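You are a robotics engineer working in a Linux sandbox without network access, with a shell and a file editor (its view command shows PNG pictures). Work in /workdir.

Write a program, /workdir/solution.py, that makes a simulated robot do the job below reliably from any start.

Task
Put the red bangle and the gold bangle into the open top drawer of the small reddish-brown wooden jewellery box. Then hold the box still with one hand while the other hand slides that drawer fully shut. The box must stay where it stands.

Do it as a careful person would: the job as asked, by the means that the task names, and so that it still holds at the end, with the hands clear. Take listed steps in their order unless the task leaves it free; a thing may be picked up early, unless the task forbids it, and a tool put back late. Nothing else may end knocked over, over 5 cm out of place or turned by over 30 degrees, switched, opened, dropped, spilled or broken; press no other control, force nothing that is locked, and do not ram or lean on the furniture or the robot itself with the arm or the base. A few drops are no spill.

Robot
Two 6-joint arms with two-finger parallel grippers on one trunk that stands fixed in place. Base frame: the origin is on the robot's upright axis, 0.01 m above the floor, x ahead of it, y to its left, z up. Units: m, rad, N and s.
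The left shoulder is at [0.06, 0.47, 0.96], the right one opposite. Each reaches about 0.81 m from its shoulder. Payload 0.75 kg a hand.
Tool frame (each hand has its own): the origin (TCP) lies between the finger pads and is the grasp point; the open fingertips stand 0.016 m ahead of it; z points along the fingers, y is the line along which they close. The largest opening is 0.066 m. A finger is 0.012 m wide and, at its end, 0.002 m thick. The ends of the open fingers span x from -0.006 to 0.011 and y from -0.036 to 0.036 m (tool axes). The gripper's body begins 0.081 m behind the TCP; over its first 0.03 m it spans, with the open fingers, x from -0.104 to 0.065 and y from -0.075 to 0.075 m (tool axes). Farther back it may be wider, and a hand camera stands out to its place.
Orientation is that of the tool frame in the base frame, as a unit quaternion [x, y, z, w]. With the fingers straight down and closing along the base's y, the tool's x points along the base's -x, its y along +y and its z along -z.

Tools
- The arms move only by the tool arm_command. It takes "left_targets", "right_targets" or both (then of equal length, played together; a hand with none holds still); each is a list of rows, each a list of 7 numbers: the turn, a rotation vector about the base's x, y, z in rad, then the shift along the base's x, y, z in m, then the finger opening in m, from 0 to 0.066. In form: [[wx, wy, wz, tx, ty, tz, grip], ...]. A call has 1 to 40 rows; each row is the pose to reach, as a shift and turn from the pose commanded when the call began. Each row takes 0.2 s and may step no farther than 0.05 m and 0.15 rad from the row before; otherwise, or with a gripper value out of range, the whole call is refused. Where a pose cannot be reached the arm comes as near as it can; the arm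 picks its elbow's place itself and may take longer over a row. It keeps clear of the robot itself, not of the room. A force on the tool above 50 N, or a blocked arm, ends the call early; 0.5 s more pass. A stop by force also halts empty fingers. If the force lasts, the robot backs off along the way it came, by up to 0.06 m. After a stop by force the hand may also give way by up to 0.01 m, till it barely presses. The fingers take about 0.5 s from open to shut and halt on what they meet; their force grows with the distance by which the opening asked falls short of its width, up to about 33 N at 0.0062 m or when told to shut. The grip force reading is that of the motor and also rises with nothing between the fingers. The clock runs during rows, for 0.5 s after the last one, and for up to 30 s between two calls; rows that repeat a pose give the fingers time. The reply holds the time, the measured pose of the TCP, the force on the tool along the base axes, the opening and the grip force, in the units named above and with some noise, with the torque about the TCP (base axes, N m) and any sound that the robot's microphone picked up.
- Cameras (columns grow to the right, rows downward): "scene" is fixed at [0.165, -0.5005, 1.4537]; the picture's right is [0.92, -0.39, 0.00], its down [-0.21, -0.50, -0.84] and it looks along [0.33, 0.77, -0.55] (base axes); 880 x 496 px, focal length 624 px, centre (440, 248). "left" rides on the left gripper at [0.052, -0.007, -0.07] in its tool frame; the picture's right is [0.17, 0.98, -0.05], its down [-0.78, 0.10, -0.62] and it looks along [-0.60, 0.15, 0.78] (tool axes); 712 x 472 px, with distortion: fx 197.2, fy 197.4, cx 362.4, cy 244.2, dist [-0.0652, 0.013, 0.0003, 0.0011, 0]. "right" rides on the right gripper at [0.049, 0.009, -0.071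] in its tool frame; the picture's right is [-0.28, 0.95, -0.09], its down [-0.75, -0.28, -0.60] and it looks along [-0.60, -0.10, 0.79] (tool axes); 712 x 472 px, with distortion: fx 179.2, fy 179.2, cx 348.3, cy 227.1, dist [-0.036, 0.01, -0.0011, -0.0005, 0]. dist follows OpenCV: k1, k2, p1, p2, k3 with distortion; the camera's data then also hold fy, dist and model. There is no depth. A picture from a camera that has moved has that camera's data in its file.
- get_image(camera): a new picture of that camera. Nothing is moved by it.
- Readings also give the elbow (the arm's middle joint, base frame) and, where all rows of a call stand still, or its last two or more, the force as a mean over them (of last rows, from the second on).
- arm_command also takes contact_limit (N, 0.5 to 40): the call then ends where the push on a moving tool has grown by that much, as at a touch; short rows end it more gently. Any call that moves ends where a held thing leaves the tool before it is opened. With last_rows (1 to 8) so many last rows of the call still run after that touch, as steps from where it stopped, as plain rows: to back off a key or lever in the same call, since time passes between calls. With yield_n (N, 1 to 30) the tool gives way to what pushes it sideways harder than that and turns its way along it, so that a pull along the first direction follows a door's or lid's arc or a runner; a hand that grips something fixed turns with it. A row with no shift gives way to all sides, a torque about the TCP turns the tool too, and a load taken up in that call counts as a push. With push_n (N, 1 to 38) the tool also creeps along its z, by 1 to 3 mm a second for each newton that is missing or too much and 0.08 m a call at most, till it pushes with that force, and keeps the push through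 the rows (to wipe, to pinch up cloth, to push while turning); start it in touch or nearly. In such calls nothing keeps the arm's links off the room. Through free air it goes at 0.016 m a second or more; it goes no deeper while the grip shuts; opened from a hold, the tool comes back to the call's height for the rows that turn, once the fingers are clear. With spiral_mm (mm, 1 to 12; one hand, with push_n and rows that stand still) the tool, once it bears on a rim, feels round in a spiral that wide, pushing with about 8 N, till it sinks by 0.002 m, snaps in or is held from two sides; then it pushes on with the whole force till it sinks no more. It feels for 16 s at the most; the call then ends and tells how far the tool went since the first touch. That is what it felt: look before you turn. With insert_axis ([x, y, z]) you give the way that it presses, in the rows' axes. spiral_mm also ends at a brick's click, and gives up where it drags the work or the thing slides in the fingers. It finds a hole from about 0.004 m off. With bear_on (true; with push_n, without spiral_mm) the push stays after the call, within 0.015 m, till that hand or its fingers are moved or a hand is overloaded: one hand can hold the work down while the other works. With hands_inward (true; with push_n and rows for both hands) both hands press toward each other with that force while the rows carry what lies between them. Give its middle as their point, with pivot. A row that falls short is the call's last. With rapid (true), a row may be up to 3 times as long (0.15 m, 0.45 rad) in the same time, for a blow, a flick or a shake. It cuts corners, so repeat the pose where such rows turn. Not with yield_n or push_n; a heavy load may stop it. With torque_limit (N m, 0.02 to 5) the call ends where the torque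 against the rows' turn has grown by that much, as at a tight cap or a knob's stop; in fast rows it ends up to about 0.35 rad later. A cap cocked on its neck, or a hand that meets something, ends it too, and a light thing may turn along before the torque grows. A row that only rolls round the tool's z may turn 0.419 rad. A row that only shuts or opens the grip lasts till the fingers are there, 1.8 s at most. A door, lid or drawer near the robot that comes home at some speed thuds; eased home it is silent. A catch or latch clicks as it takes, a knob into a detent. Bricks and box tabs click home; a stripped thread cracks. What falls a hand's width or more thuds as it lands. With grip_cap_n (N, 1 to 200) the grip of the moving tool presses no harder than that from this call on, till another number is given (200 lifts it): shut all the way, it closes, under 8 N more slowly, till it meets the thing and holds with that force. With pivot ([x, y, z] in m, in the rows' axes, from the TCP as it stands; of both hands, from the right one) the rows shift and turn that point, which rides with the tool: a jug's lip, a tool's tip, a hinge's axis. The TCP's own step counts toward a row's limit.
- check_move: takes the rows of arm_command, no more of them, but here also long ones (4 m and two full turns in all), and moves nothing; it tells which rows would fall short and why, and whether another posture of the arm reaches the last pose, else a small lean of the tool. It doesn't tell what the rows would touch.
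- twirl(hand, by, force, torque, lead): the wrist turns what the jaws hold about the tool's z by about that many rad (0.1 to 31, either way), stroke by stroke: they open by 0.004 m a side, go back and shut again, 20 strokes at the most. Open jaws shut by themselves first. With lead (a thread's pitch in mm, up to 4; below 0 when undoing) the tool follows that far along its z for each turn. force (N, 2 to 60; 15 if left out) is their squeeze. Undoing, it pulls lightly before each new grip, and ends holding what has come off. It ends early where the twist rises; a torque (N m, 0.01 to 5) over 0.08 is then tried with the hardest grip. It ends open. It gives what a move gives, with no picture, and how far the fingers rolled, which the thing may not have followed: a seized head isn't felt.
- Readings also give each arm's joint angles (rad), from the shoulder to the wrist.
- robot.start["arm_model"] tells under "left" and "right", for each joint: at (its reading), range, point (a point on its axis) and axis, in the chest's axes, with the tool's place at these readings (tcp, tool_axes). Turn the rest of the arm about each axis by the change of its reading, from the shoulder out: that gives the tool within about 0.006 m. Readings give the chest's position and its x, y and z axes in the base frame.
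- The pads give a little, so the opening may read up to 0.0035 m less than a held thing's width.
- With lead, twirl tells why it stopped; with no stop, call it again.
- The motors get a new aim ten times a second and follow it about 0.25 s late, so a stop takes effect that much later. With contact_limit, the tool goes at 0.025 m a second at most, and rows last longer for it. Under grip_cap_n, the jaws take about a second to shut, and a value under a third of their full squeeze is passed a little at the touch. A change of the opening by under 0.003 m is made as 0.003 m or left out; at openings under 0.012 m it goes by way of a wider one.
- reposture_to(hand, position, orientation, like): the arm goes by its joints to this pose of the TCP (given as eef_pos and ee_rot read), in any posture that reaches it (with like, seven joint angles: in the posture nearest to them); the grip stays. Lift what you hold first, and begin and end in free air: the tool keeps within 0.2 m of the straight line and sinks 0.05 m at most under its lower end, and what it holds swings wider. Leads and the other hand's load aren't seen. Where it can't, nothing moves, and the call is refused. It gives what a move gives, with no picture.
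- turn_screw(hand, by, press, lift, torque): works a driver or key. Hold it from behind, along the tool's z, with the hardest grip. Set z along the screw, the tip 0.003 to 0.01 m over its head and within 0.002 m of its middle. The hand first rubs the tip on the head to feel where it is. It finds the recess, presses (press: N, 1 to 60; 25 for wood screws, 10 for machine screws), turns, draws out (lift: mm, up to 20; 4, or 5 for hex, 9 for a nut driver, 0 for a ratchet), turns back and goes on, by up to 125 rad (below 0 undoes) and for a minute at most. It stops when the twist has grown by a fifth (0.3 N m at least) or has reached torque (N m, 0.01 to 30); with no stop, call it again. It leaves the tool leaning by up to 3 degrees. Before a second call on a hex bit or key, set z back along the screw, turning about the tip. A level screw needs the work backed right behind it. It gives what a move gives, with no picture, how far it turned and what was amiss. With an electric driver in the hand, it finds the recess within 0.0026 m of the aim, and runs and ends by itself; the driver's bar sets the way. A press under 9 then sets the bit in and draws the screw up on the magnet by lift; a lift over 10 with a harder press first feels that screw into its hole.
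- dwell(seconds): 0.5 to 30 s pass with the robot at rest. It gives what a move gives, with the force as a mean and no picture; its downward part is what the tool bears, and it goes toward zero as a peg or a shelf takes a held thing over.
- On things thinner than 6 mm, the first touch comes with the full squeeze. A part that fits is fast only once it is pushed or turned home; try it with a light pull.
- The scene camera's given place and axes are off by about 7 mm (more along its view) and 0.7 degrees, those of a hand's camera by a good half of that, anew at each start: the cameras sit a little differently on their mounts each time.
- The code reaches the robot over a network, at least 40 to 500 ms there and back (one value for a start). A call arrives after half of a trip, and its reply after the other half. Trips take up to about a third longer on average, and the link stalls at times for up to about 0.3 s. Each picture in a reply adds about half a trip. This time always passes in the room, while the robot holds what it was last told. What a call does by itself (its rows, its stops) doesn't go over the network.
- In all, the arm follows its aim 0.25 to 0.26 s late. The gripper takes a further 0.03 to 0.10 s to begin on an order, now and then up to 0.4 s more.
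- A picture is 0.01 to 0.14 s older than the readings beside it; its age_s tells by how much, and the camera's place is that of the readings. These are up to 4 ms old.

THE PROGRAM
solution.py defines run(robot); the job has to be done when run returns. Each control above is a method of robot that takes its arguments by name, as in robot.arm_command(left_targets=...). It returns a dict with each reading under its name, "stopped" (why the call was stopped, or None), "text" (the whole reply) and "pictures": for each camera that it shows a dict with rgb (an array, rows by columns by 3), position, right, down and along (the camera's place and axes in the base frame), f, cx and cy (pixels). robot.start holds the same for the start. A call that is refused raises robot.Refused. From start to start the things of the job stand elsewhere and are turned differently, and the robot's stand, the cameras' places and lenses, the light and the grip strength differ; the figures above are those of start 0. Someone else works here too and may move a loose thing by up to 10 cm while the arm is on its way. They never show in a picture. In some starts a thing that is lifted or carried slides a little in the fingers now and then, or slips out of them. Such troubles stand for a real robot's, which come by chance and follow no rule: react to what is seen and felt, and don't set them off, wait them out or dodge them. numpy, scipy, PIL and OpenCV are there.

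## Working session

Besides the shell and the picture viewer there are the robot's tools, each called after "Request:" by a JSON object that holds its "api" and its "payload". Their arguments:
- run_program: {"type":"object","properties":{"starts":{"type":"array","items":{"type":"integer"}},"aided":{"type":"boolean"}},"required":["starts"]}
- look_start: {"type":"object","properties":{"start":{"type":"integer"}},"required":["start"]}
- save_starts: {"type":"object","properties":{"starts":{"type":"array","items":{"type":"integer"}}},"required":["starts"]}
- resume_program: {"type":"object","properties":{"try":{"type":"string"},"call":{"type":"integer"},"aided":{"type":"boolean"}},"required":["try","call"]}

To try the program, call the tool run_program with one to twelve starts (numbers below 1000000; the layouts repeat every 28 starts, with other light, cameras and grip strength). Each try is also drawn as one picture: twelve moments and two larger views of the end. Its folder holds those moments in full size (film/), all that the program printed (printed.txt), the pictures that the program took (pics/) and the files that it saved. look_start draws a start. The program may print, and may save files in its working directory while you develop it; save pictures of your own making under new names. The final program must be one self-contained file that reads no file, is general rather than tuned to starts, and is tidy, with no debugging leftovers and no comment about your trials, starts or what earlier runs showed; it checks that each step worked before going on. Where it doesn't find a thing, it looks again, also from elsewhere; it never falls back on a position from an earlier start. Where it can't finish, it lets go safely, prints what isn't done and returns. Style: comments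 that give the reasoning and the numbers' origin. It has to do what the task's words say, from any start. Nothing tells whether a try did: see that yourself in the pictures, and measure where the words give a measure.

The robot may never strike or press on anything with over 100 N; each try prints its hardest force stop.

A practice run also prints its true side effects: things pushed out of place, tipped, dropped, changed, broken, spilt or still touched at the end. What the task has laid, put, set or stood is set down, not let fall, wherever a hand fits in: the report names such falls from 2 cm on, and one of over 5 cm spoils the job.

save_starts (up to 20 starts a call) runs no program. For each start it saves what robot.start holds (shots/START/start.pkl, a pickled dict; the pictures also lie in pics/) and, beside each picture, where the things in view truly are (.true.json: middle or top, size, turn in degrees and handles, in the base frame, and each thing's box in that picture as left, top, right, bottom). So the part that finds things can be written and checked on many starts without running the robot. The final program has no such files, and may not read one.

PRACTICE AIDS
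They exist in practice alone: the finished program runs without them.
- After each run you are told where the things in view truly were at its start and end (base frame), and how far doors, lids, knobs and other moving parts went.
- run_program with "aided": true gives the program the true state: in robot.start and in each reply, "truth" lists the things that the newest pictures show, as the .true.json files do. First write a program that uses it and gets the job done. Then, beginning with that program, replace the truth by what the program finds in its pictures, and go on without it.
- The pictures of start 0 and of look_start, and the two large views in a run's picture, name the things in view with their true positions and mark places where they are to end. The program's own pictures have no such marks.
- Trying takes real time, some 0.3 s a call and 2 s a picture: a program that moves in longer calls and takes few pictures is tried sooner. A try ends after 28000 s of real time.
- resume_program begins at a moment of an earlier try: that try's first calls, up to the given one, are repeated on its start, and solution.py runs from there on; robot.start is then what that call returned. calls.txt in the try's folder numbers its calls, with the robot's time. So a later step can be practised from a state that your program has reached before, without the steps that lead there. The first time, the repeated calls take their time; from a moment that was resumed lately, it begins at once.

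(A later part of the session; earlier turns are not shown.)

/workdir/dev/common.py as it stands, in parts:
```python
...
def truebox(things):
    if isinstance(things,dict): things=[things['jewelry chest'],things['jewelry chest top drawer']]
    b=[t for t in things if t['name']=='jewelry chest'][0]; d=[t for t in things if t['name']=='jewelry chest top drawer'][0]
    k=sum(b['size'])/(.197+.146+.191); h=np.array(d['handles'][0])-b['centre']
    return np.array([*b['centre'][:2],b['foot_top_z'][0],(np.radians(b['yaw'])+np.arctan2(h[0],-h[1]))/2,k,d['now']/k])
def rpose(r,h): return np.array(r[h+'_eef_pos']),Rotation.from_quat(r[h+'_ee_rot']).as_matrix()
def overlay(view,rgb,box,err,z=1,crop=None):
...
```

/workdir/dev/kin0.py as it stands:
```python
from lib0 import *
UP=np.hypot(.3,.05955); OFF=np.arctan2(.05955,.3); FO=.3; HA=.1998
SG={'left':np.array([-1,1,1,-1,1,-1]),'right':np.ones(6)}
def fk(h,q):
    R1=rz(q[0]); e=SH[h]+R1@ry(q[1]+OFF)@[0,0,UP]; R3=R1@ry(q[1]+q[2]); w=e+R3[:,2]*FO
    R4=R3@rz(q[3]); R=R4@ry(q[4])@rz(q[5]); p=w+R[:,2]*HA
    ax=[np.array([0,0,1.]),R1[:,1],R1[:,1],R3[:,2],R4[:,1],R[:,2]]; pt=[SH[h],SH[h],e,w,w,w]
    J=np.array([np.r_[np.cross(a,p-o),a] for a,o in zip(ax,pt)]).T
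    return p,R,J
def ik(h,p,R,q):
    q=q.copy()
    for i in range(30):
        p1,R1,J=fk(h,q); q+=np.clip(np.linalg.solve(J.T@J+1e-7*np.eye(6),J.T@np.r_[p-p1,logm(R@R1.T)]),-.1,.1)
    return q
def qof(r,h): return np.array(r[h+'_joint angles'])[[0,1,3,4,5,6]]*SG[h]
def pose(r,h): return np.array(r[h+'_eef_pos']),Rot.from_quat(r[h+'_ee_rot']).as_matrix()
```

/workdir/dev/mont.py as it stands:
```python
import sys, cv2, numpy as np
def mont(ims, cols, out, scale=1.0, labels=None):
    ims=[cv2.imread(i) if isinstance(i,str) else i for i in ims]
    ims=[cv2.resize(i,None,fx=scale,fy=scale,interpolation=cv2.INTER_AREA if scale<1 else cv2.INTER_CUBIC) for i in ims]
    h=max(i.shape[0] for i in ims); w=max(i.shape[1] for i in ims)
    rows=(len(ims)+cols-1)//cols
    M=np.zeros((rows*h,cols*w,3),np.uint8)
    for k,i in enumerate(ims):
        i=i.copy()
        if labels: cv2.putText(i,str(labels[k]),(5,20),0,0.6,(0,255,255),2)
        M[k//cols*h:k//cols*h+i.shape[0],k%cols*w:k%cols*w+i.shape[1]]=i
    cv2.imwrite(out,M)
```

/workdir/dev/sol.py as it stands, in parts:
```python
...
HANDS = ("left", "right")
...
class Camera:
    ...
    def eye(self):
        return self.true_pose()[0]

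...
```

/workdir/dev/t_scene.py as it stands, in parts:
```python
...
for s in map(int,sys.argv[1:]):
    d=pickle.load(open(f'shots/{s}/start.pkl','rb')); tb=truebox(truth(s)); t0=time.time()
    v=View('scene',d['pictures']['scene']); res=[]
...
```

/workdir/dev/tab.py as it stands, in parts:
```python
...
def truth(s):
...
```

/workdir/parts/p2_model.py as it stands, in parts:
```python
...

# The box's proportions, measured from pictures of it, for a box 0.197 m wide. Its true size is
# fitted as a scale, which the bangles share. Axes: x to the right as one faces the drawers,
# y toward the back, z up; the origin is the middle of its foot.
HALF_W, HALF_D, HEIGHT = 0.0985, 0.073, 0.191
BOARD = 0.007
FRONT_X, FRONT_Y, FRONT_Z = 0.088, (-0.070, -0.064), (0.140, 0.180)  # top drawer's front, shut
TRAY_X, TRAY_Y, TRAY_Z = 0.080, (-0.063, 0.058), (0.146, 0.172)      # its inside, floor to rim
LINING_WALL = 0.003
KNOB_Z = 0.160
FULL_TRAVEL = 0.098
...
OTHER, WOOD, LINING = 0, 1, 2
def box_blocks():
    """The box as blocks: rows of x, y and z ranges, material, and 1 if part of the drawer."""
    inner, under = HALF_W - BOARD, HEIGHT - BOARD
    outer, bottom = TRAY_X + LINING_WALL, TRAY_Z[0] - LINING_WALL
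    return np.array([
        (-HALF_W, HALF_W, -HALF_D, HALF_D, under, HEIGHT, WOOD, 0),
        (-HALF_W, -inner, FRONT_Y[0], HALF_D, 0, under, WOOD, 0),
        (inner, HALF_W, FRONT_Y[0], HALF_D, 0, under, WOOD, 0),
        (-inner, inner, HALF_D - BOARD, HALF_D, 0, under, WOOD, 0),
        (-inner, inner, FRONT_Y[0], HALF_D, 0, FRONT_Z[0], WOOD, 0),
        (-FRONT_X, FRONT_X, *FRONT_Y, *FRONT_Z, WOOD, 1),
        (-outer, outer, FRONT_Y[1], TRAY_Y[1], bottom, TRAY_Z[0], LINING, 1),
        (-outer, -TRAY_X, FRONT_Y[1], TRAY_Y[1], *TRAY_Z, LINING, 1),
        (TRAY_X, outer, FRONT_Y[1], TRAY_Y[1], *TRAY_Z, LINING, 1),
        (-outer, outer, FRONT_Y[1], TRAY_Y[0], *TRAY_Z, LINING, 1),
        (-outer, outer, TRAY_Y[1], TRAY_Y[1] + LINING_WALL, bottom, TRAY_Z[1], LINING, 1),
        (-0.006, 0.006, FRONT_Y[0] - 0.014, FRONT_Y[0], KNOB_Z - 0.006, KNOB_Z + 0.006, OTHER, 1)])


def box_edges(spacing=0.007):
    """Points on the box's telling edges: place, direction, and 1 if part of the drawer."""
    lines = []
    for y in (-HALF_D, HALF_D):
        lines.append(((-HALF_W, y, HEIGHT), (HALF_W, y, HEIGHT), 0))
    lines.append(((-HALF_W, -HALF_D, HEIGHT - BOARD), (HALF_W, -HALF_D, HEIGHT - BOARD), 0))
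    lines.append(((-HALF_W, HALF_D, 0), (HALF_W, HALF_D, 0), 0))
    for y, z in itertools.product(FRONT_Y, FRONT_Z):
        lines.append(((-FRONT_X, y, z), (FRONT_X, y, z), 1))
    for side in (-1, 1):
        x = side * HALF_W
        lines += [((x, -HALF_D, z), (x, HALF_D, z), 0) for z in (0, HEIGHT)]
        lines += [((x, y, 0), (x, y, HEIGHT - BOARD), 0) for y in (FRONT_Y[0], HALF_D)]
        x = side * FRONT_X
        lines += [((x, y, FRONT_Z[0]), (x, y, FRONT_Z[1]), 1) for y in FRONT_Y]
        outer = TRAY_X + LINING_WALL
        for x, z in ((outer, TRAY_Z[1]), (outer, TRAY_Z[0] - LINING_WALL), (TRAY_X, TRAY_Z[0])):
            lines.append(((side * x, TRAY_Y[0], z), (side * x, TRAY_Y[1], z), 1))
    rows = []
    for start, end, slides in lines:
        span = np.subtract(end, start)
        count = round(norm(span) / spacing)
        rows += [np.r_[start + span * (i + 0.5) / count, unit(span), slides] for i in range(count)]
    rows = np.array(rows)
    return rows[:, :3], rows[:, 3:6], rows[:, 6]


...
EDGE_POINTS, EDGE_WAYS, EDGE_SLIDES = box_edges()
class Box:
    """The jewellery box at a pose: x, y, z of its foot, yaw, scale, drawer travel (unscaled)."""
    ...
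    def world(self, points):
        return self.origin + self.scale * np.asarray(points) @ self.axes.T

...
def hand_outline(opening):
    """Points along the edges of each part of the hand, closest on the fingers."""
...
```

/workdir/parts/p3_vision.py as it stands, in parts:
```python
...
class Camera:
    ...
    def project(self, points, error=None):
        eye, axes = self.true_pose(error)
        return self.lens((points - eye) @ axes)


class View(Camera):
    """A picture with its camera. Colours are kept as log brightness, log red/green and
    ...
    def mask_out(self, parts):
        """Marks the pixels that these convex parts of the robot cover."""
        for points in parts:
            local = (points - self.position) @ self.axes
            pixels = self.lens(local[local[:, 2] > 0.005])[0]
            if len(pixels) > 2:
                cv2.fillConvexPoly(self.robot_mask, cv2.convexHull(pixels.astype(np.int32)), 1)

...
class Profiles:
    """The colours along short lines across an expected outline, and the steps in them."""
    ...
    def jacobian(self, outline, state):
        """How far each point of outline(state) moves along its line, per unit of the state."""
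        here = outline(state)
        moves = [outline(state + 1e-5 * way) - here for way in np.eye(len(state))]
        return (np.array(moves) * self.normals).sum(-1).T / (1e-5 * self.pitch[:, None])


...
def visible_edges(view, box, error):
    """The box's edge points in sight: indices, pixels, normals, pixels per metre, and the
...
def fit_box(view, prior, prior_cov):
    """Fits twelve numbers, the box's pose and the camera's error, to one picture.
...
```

View /workdir/dev/m1.png

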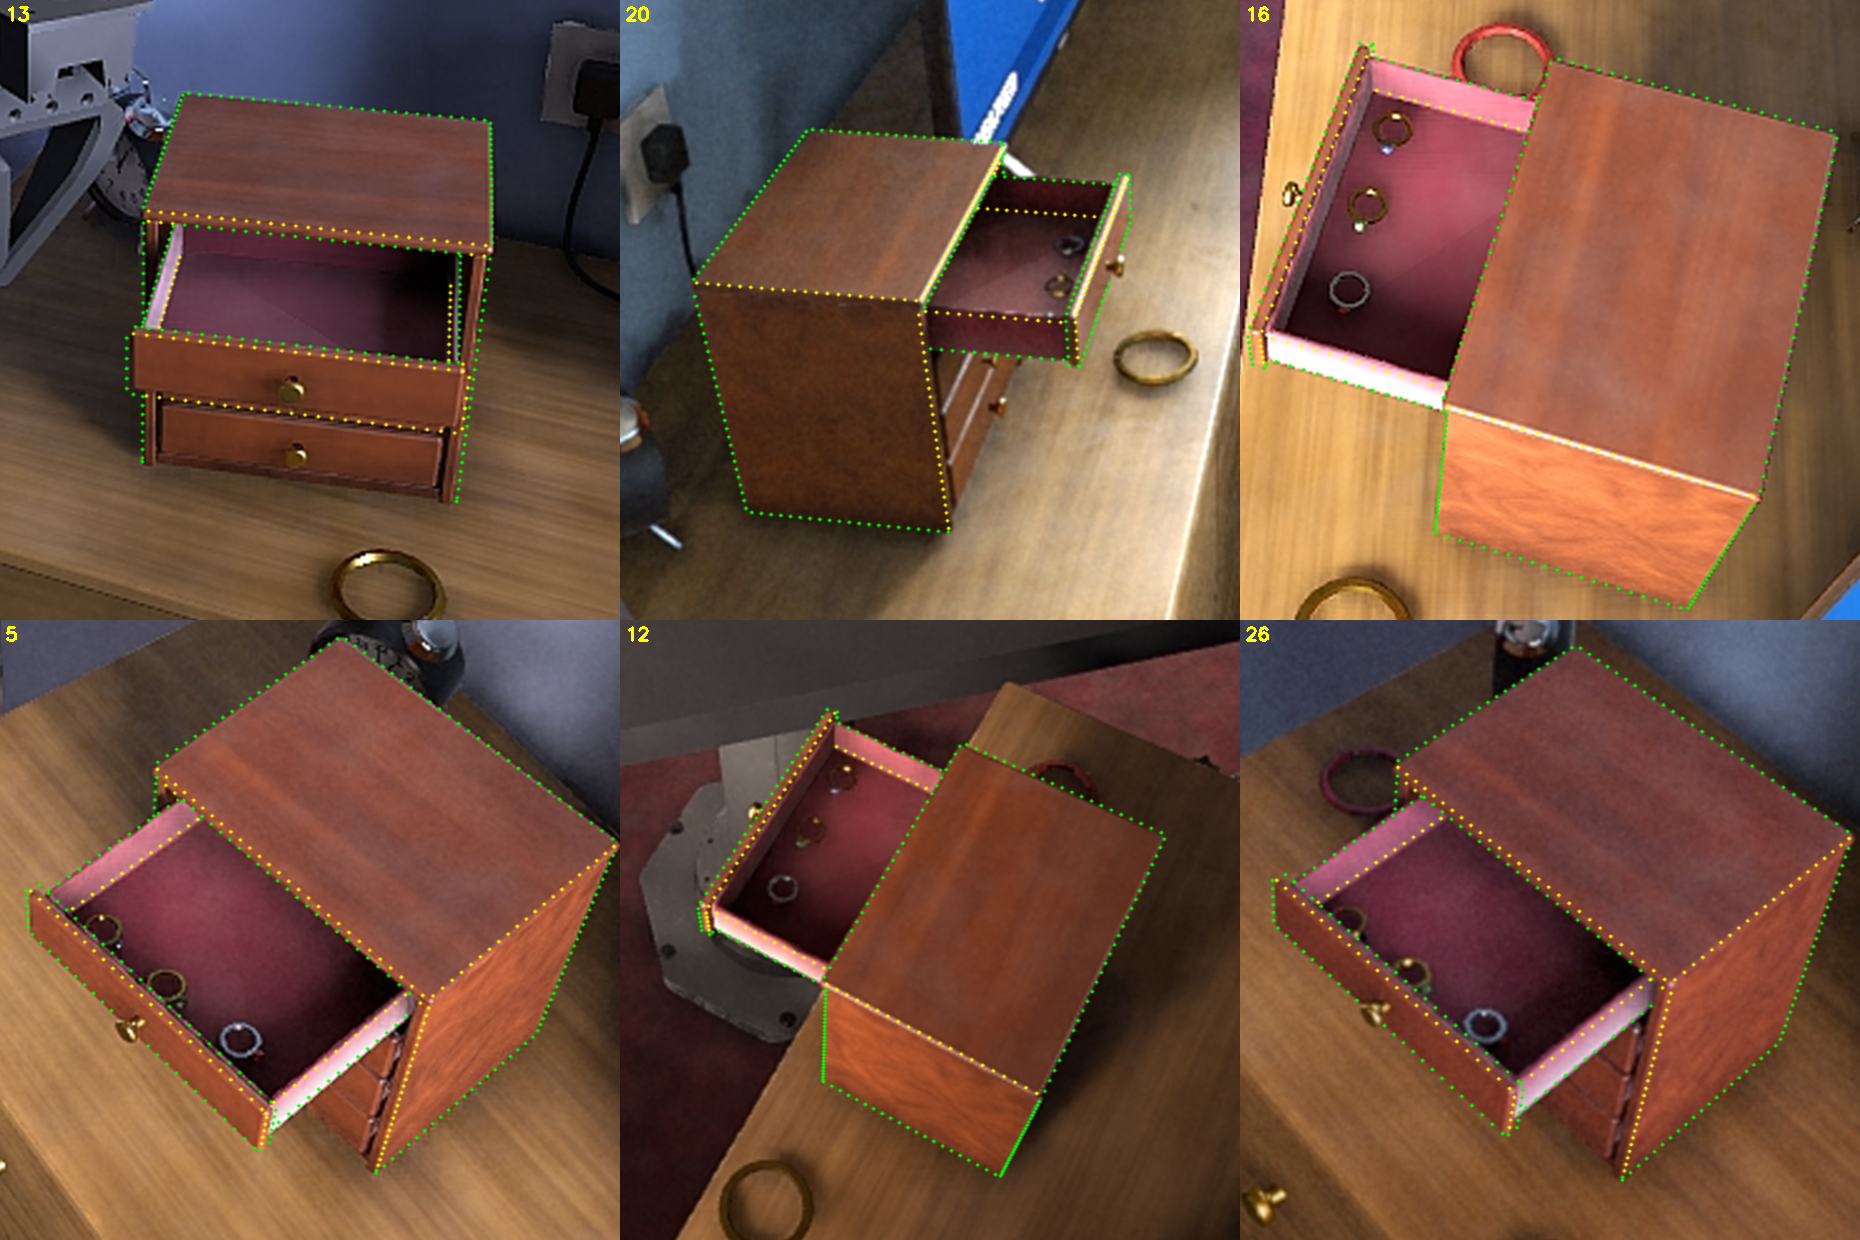

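```bash
cd /workdir; python - <<'E'
import re
s=open('parts/p2_model.py').read()
s=s.replace("BOARD = 0.007\n","BOARD = 0.007\nSIDE_Y = -0.070\nTRAY_UNDER = 0.143\n")
s=s.replace("(-HALF_W, -inner, FRONT_Y[0],","(-HALF_W, -inner, SIDE_Y,").replace("(inner, HALF_W, FRONT_Y[0],","(inner, HALF_W, SIDE_Y,")
s=s.replace("for y in (FRONT_Y[0], HALF_D)]","for y in (SIDE_Y, HALF_D)]").replace("TRAY_Z[0] - LINING_WALL","TRAY_UNDER")
s=s.replace("0.088, (-0.070, -0.064), (0.140, 0.180)","0.086, (-0.073, -0.068), (0.141, 0.180)").replace("(-0.063, 0.058)","(-0.067, 0.058)")
open('parts/p2_model.py','w').write(s)
E
cat >> dev/common.py <<'E'
def handviews(path):
    log=pickle.load(open(path,'rb')); last=log[0][1]; tb=truebox(last['truth'])
    for t,r in log:
        if 'time' in r: last=r
        for h,p in r.get('pictures',{}).items():
            if h!='scene':
                P,R=rpose(last,h); v=View(h,p,P,R)
                v.mask_out([P+o@R.T for o in hand_outline(last[h+'_opening'])[:5]]); v.robot_mask=cv2.dilate(v.robot_mask,np.ones((15,15),np.uint8))
                v.rgb=p['rgb']; v.reading=last
                yield v,tb
E
cat > dev/t_dims.py <<'E'
from common import *
V=[]
for s in range(40):
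    d=pickle.load(open(f'shots/{s}/start.pkl','rb')); V.append((View('scene',d['pictures']['scene']),truebox(truth(s))))
for f in sys.argv[1:]: V+=list(handviews(f))
names=[('HALF_W',),('HALF_D',),('HEIGHT',),('BOARD',),('SIDE_Y',),('TRAY_UNDER',),('FRONT_X',),('FRONT_Y',0),('FRONT_Y',1),('FRONT_Z',0),('FRONT_Z',1),('TRAY_X',),('TRAY_Z',0),('TRAY_Z',1),('LINING_WALL',)]
def get(): return np.array([getattr(sol,n[0]) if len(n)==1 else getattr(sol,n[0])[n[1]] for n in names])
def put(x):
    for n,a in zip(names,x):
        if len(n)==1: setattr(sol,n[0],a)
        else: t=list(getattr(sol,n[0])); t[n[1]]=a; setattr(sol,n[0],tuple(t))
    sol.BLOCKS=box_blocks(); sol.EDGE_POINTS,sol.EDGE_WAYS,sol.EDGE_SLIDES=box_edges()
x0=get()+1.234e-5; x=x0.copy(); put(x)
for it in range(3):
    E0=sol.EDGE_POINTS.copy(); dE=[]
    for i in range(len(x)): put(x+1e-7*np.eye(len(x))[i]); dE.append((sol.EDGE_POINTS-E0)/1e-7)
    put(x); dE=np.array(dE); w0=np.full(len(x),1/.002**2); w0[:3]=1/.0001**2; H=np.diag(w0); g=w0*(x0-x); out=[]
    for v,tb in V:
        cov=np.diag(np.r_[[1e-4]*6,[.012]*3,[.007]*3]**2 if v.name=='scene' else np.r_[[1e-4]*6,[.05]*3,[.005]*3]**2)
        st,inf,sh,n=fit_box(v,np.r_[tb,np.zeros(6)],cov)
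        if v.name!='scene': out.append((v,st,sh,n))
        if sh<.5 or n<40: continue
        idx,px,nr,zoom,sides=visible_edges(v,Box(st),st[6:]); P=Profiles(v,px,nr,np.clip(.0006*zoom,1,3),6)
        w=P.steps*np.exp(-.5*(P.offsets/2.5)**2); j=w.argmax(1); r=np.arange(len(j)); d=P.places[r,j]; w=w[r,j]*np.where(sides[0]!=sides[1],1,.2)
        b=Box(st)
        J=P.jacobian(lambda y:v.project(b.world(E0[idx]+np.tensordot(y[6:],dE[:,idx],1)+np.outer(sol.EDGE_SLIDES[idx],b.pull)),y[:6])[0],np.r_[st[6:],x*0])
        A=J.T@(J*w[:,None]); c=J.T@(w*d); A[:6,:6]+=np.linalg.inv(cov[6:,6:])*.1
        K=A[6:,:6]@np.linalg.inv(A[:6,:6]); H+=A[6:,6:]-K@A[:6,6:]; g+=c[6:]-K@c[:6]
    x=x+np.linalg.solve(H,g); put(x); print({'_'.join(map(str,n)):float(round(a*1e3,1)) for n,a in zip(names,x)})
for v,st,sh,n in out: print(v.name[0],'%.2f'%sh,n,np.degrees(st[6:9]).round(1),(st[9:]*1e3).round(1),np.round(v.reading[v.name+'_joint angles'],1)[[0,1,3,4,5,6]])
mont([overlay(v,v.rgb,Box(st),st[6:]) for v,st,sh,n in [out[i] for i in (2,3,6,15,19,20)]],2,'dev/m1.png')
E
python dev/t_dims.py runs/004_start10/log.pkl
```

```text
{'HALF_W': 98.2, 'HALF_D': 73.5, 'HEIGHT': 191.0, 'BOARD': 6.7, 'SIDE_Y': -69.4, 'TRAY_UNDER': 141.1, 'FRONT_X': 85.1, 'FRONT_Y_0': -73.5, 'FRONT_Y_1': -67.9, 'FRONT_Z_0': 141.0, 'FRONT_Z_1': 178.2, 'TRAY_X': 79.1, 'TRAY_Z_0': 146.1, 'TRAY_Z_1': 173.2, 'LINING_WALL': 3.7}
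{'HALF_W': 98.2, 'HALF_D': 73.6, 'HEIGHT': 191.0, 'BOARD': 6.4, 'SIDE_Y': -69.2, 'TRAY_UNDER': 140.1, 'FRONT_X': 84.7, 'FRONT_Y_0': -73.7, 'FRONT_Y_1': -67.7, 'FRONT_Z_0': 141.4, 'FRONT_Z_1': 177.7, 'TRAY_X': 78.8, 'TRAY_Z_0': 146.1, 'TRAY_Z_1': 174.0, 'LINING_WALL': 3.8}
{'HALF_W': 98.2, 'HALF_D': 73.6, 'HEIGHT': 191.0, 'BOARD': 6.2, 'SIDE_Y': -69.1, 'TRAY_UNDER': 139.9, 'FRONT_X': 84.6, 'FRONT_Y_0': -73.8, 'FRONT_Y_1': -67.6, 'FRONT_Z_0': 141.9, 'FRONT_Z_1': 177.7, 'TRAY_X': 78.7, 'TRAY_Z_0': 146.1, 'TRAY_Z_1': 174.6, 'LINING_WALL': 3.7}
r 0.60 109 [2.  0.9 0.1] [ 1.4 -1.3 -2.6] [ 1.   0.2  1.  -0.   1.9  1. ]
l 0.59 82 [-1.5  0.3  0. ] [ 1.3  1.6 -0.5] [ 1.   0.3  0.9 -0.   2.   1. ]
l 0.54 102 [-0.   0.1  0.4] [ 4.8 -0.5  0.8] [ 1.1  0.4  1.1 -0.   1.   0. ]
l 0.62 68 [0.7 1.5 0. ] [ 1.4 -2.4 -3.9] [1.  0.7 0.7 0.  1.1 0. ]
l 0.44 62 [0.7 0.8 0.9] [ 1.2 -4.7 -0.1] [ 1.   0.7  0.7  0.   1.1 -1.2]
l 0.66 135 [-1.1  0.2 -0.2] [-0.5  0.5  0.7] [1.  0.8 0.7 0.  1.1 1.2]
l 0.59 50 [-0.1  0.9  0.4] [ 0.7 -0.5  3.4] [ 1.   0.8  0.6  0.   1.2 -0. ]
l 0.55 87 [-0.1  1.2  0.3] [ 1.3 -0.3  2.2] [ 1.   0.9  0.2 -0.   1.5  0. ]
l 0.56 50 [-0.5  1.2  1. ] [ 6.  -2.3  1. ] [ 1.2  0.2  1.5 -0.   0.9  0. ]
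l 0.29 62 [-0.   1.9  0.4] [ 2.6 -1.5 -0.2] [ 1.2  0.4  1.8  0.   0.5 -0. ]
l 0.52 48 [-0.4  1.3  1.2] [ 6.5 -2.6  0.5] [1.2 0.2 1.5 0.  0.9 0. ]
l 0.66 40 [-0.3  1.6  0.1] [-0.6  0.3 -0.3] [-0.  -0.3  1.6 -0.   1.9 -0. ]
l 0.60 54 [-0.4  1.2  0.3] [ 0.4  2.6 -2. ] [-0.  -0.3  1.6 -0.   1.9 -0. ]
l 0.58 103 [-0.4  1.2  0.2] [ 1.7  2.9 -2.4] [-0.  -0.3  1.6 -0.   1.9 -0. ]
l 0.57 105 [-0.3  1.2  0.2] [ 1.1  2.9 -2.1] [ 0.  -0.3  1.6 -0.   1.9 -0. ]
r 0.63 97 [ 0.4  0.8 -0.4] [ 0.8 -4.6 -5.8] [ 0.6  0.2  1.5 -0.   0.9  0. ]
r 0.80 99 [-0.7  1.1  0.3] [ 1.4 -7.3 -2.3] [ 0.7  0.3  1.5  0.   0.8 -0. ]
r 0.75 77 [0.7 1.1 0.5] [-4.5 -5.8 -2.7] [ 0.7  0.3  1.4 -0.   0.8  1.2]
r 0.73 129 [-0.7 -0.6  0.3] [ 5.2 -1.2 -1.6] [ 0.7  0.3  1.4  0.   0.8 -1.2]
r 0.84 92 [-0.1  1.2  0.3] [ 1.5 -5.8 -2.2] [ 0.7  0.3  1.4 -0.   0.9  0. ]
r 0.77 101 [-0.6  1.1  0.2] [ 1.3 -6.7 -2.5] [0.7 0.3 1.3 0.  1.  0. ]
r 0.57 45 [-0.4  0.7  0.4] [-2.5 -3.7  5.5] [ 0.4  0.2  1.5  0.   0.9 -0. ]
r 0.00 0 [0. 0. 0.] [0. 0. 0.] [ 0.4  0.4  1.8 -0.   0.5  0. ]
r 0.59 44 [-0.4  0.6  0.4] [-2.  -3.4  5.6] [ 0.4  0.2  1.5  0.   0.9 -0. ]
r 0.68 16 [-0.6  1.2 -0.4] [ 0.3 -0.1 -0.3] [-0.  -0.4  1.6 -0.   1.9 -0. ]
r 0.62 26 [-0.8  1.9  0.2] [ 0.5 -0.4 -0.4] [ 0.  -0.4  1.6 -0.   1.9  0. ]
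r 0.35 135 [-0.2  0.2  1.1] [4.9 3.  1.9] [ 0.  -0.4  1.6  0.   1.9  0. ]
r 0.60 119 [ 0.2  0.1 -0.8] [ 2.5 -1.6 -3.2] [ 0.  -0.3  1.6  0.   1.9 -0. ]
```

View /workdir/dev/m1.png

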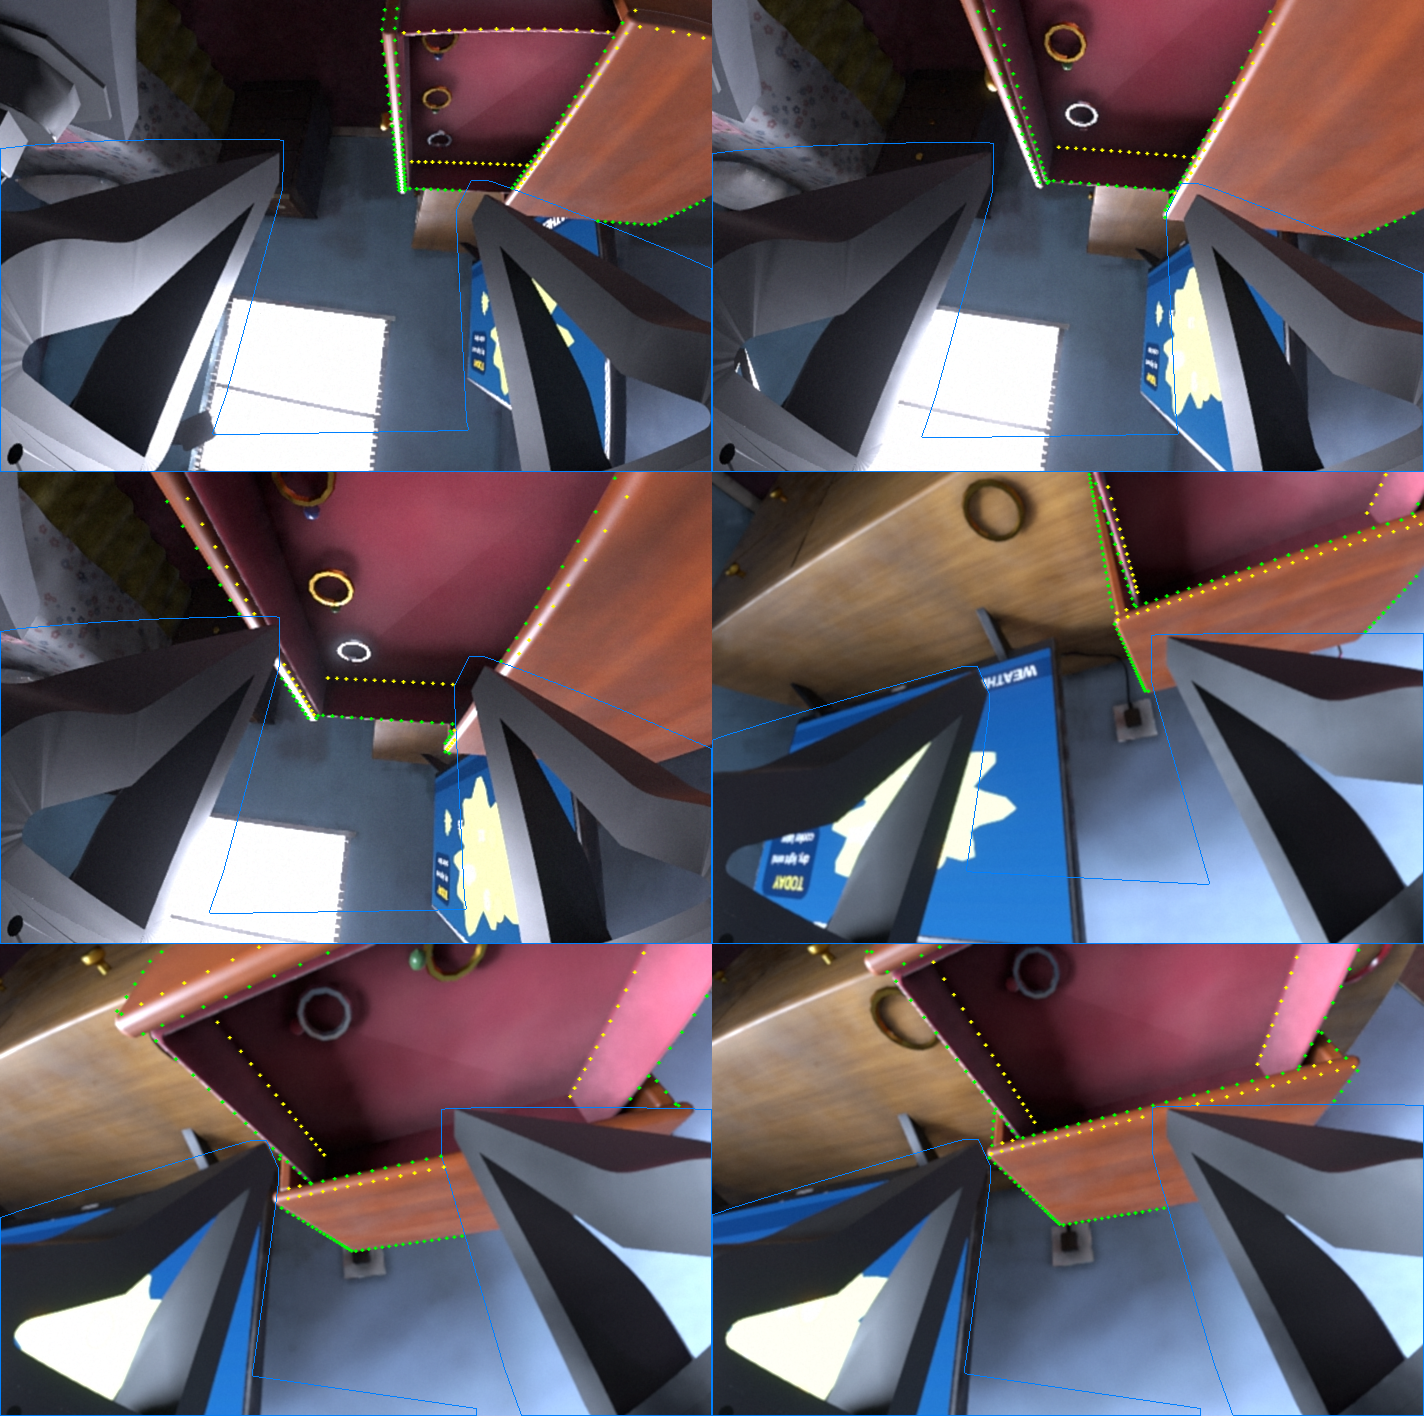

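```bash
cd /workdir; python - <<'E'
import sys; sys.path.insert(0,'dev')
from kin0 import *
np.set_printoptions(linewidth=220,suppress=True,precision=1)
for s in (3,15):
    D=pickle.load(open(f'runs/005_start{s}/data.pkl','rb')); log=pickle.load(open(f'runs/005_start{s}/log.pkl','rb'))
    e=np.array([fk('right',qof(r,'right'))[0]-pose(r,'right')[0] for t,r in log if 'time' in r])*1e3; print('fk err',e.mean(0),e.std(0))
    for j in (1,2,4):
        E=[d for d in D if d[0]=='j%d'%j]; L=[r for t,r in log if t=='j%d'%j]
        for jj in (1,2,4): print('j',j,jj,np.array([(d[1][jj]-qof(r,'right')[jj])*1e3 for d,r in zip(E,L)]).round().astype(int))
log=pickle.load(open('runs/004_start10/log.pkl','rb'))
print({k for t,r in log for k in r if 'reach' in k or 'stop' in k})
E
```

```text
fk err [-0.  -0.1 -0. ] [0.2 0.4 0.5]
j 1 1 [ -8  -7  -2  -5  -2 -17 -32 -49 -52 -67 -61 -63 -56 -39 -22  -7   2  -2 -35]
j 1 2 [  0   0  -9  -9  -9 -14 -10  -3  -9  12   9   9   3 -12 -21 -21 -19 -16  -2]
j 1 4 [ -1  -3   4   2   2   4   2  -7   0 -15 -10 -10  -8   0   6   7   6   2  -5]
j 2 1 [-32 -30 -28 -28 -27 -28 -30 -30 -30 -33 -35 -37 -40 -35 -37 -33 -32 -32 -35]
j 2 2 [  1 -14  -2  -3  10  -5  -7 -12 -13  -5  -6 -16  -1  -7   6 -12   1   6   5]
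j 2 4 [ -1   6  -1   0  -3  -5  -7  -3  -1  -8  -7   6  -7   2  -5   6  -1  -1 -14]
j 4 1 [-33 -33 -33 -32 -33 -33 -33 -35 -33 -35 -33 -35 -33 -33 -33 -33 -33 -33 -37]
j 4 2 [-10 -12  -9 -16 -10  -3  -2   0   3   5   0   0  -2  -7  -9 -12 -10  -5  10]
j 4 4 [  7   8   5  10   2  -9 -14 -11 -14 -14 -15 -14  -4   2   6   7   3   1 -24]
fk err [ 0.  -0.2 -0.1] [0.2 0.4 0.4]
j 1 1 [-13 -24  -8 -17 -23 -36 -51 -68 -66 -82 -56 -48 -56 -41 -26 -11 -10  -2 -35]
j 1 2 [ -8  25 -10   9  22  20  13  22  13  48   2 -13 -10  13  16   6  -8 -15  -6]
j 1 4 [  2 -24   1 -17 -22 -15 -12 -22 -15 -33  -3   6   2  -6 -12  -3   1   6  -5]
j 2 1 [-34 -32 -32 -32 -32 -32 -34 -34 -35 -35 -34 -35 -35 -35 -35 -35 -34 -34 -35]
j 2 2 [  2 -13  -5  -6 -10 -11   7  -8   3  -3 -20  -3 -27 -10  -6   2   0   1  -5]
j 2 4 [  1   6  -5   6   4  -6 -12   1 -10 -10   6  -8   9   1   2 -12  -5  -8  -6]
j 4 1 [-34 -35 -34 -34 -35 -35 -35 -35 -35 -34 -35 -35 -35 -34 -34 -34 -34 -34 -34]
j 4 2 [-22   6   1 -17   2   4   9   4   4   6   4   4   2  -8 -31 -29 -20 -24 -17]
j 4 4 [ 10 -15   2  12  -8 -16 -15  -8 -12 -10 -16 -14 -18   2  19  13   9   8  -5]
{'stopped'}
```

```bash
cd /workdir; python - <<'E'
s=open('parts/p2_model.py').read()
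a=s.index("HALF_W, HALF_D, HEIGHT ="); b=s.index("KNOB_Z =")
s=s[:a]+'''HALF_W, HALF_D, HEIGHT = 0.0983, 0.0735, 0.191
BOARD = 0.0065
SIDE_Y = -0.069                                                       # the top juts out beyond
FRONT_X, FRONT_Y, FRONT_Z = 0.0846, (-0.0738, -0.0676), (0.141, 0.178)  # top drawer's front, shut
TRAY_X, TRAY_Y, TRAY_Z = 0.0787, (-0.064, 0.057), (0.146, 0.1746)     # its inside, floor to rim
TRAY_UNDER = 0.140
LINING_WALL = 0.0037
'''+s[b:]
s=s.replace("(-inner, inner, FRONT_Y[0], HALF_D, 0, FRONT_Z[0], WOOD, 0)","(-inner, inner, FRONT_Y[0], HALF_D, 0, TRAY_UNDER - 0.002, WOOD, 0)")
open('parts/p2_model.py','w').write(s)
E
cat > dev/t_err.py <<'E'
from common import *
o=[]
for s in range(40):
    d=pickle.load(open(f'shots/{s}/start.pkl','rb')); tb=truebox(truth(s))
    for h in HANDS:
        P,R=rpose(d,h); v=View(h,d['pictures'][h],P,R); v.mask_out([P+o@R.T for o in hand_outline(.066)[:5]])
        st,inf,sh,n=fit_box(v,np.r_[tb,np.zeros(6)],np.diag(np.r_[[1e-4]*6,[.06]*3,[.005]*3]**2))
        if n>70: o.append('%d%s %.2f %d %s'%(s,h[0],sh,n,np.degrees(st[6:9]).round(1)))
print(' | '.join(o))
E
python dev/t_err.py
cat > dev/t_hand.py <<'E'
from common import *
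ims=[]
for s,h in ((14,'right'),(13,'right'),(16,'right'),(30,'right'),(12,'right'),(2,'right')):
    d=pickle.load(open(f'shots/{s}/start.pkl','rb')); tb=truebox(truth(s)); v=View('scene',d['pictures']['scene'])
    st=fit_box(v,np.r_[tb,np.zeros(6)],np.diag(np.r_[[1e-4]*6,[.008]*3,[.005]*3]**2))[0]
    P,R=rpose(d,h); z=2; im=cv2.resize(np.ascontiguousarray(d['pictures']['scene']['rgb'][...,::-1]),None,fx=z,fy=z)
    for i,o in enumerate(hand_outline(.066)):
        px=v.project(P+o@R.T,st[6:])[0]*z; cv2.polylines(im,[cv2.convexHull(px.astype(np.int32))],True,(0,255,255*(i%2)),1)
    px=v.project(np.array([[.2,-.6,.833],[.2,.6,.833]]),st[6:])[0]*z; cv2.polylines(im,[px.astype(np.int32)],False,(0,0,255))
    c=v.project(P+R@[-.02,0,-.08],st[6:])[0]*z; ims.append(cv2.getRectSubPix(im,(520,560),tuple(c)))
mont(ims,3,'dev/m1.png')
E
python dev/t_hand.py
```

```text
0l 0.82 120 [-0.6 -0.9 -3.8] | 2l 0.76 107 [2.2 2.1 0.3] | 2r 0.54 77 [ 1.1 -0.3 -2.8] | 3l 0.61 79 [-1.  -2.   0.2] | 3r 0.69 73 [-1.6  1.2 -4.3] | 6r 0.63 129 [-1.7  0.2  2.4] | 7l 0.72 106 [1.6 0.  3.7] | 7r 0.56 119 [ 0.   0.4 -2.8] | 8l 0.69 143 [1.1 5.8 1.4] | 8r 0.79 72 [ 1.4  0.3 -0.6] | 9l 0.84 110 [ 0.1 -0.3 -0.2] | 9r 0.67 95 [-2.2  2.1 -0.2] | 10l 0.59 89 [-1.6  0.2  0.1] | 10r 0.61 115 [2.1 0.9 0.1] | 11r 0.71 158 [5.7 0.8 2. ] | 13l 0.55 112 [-0.5 -2.7  1.9] | 13r 0.69 77 [ 0.8  2.7 -3.1] | 14l 0.79 82 [ 0.6  1.1 -2.8] | 14r 0.67 77 [ 0.1 -0.7  0.1] | 15l 0.65 109 [-1.3 -1.1  2.9] | 15r 0.68 86 [ 1.5 -2.6  0.7] | 16r 0.63 104 [ 2.2 -1.5 -1.7] | 19r 0.71 143 [ 1.3 -0.1 -3.2] | 26l 0.76 91 [-2.6 -4.1 -4.2] | 26r 0.63 94 [3.2 2.8 0.9] | 28l 0.58 94 [ 0.4 -0.  -3.5] | 30l 0.72 130 [1.7 2.8 0.3] | 30r 0.74 100 [ 0.4  0.6 -3.2] | 31l 0.72 123 [-0.9 -2.4  0.1] | 31r 0.62 111 [-3.   2.3 -5.1] | 34r 0.61 122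 [-2.2  1.5  2.8] | 35l 0.63 144 [ 1.8 -0.6  3.9] | 35r 0.48 93 [-0.3  0.7 -0.8] | 36l 0.75 146 [1.3 6.  1.4] | 37l 0.73 97 [ 0.5 -0.5 -0.2] | 38l 0.35 107 [-1.6  0.7  0.3] | 38r 0.43 110 [ 1.2  1.9 -1.3] | 39r 0.57 142 [5.6 1.5 1.3]
```

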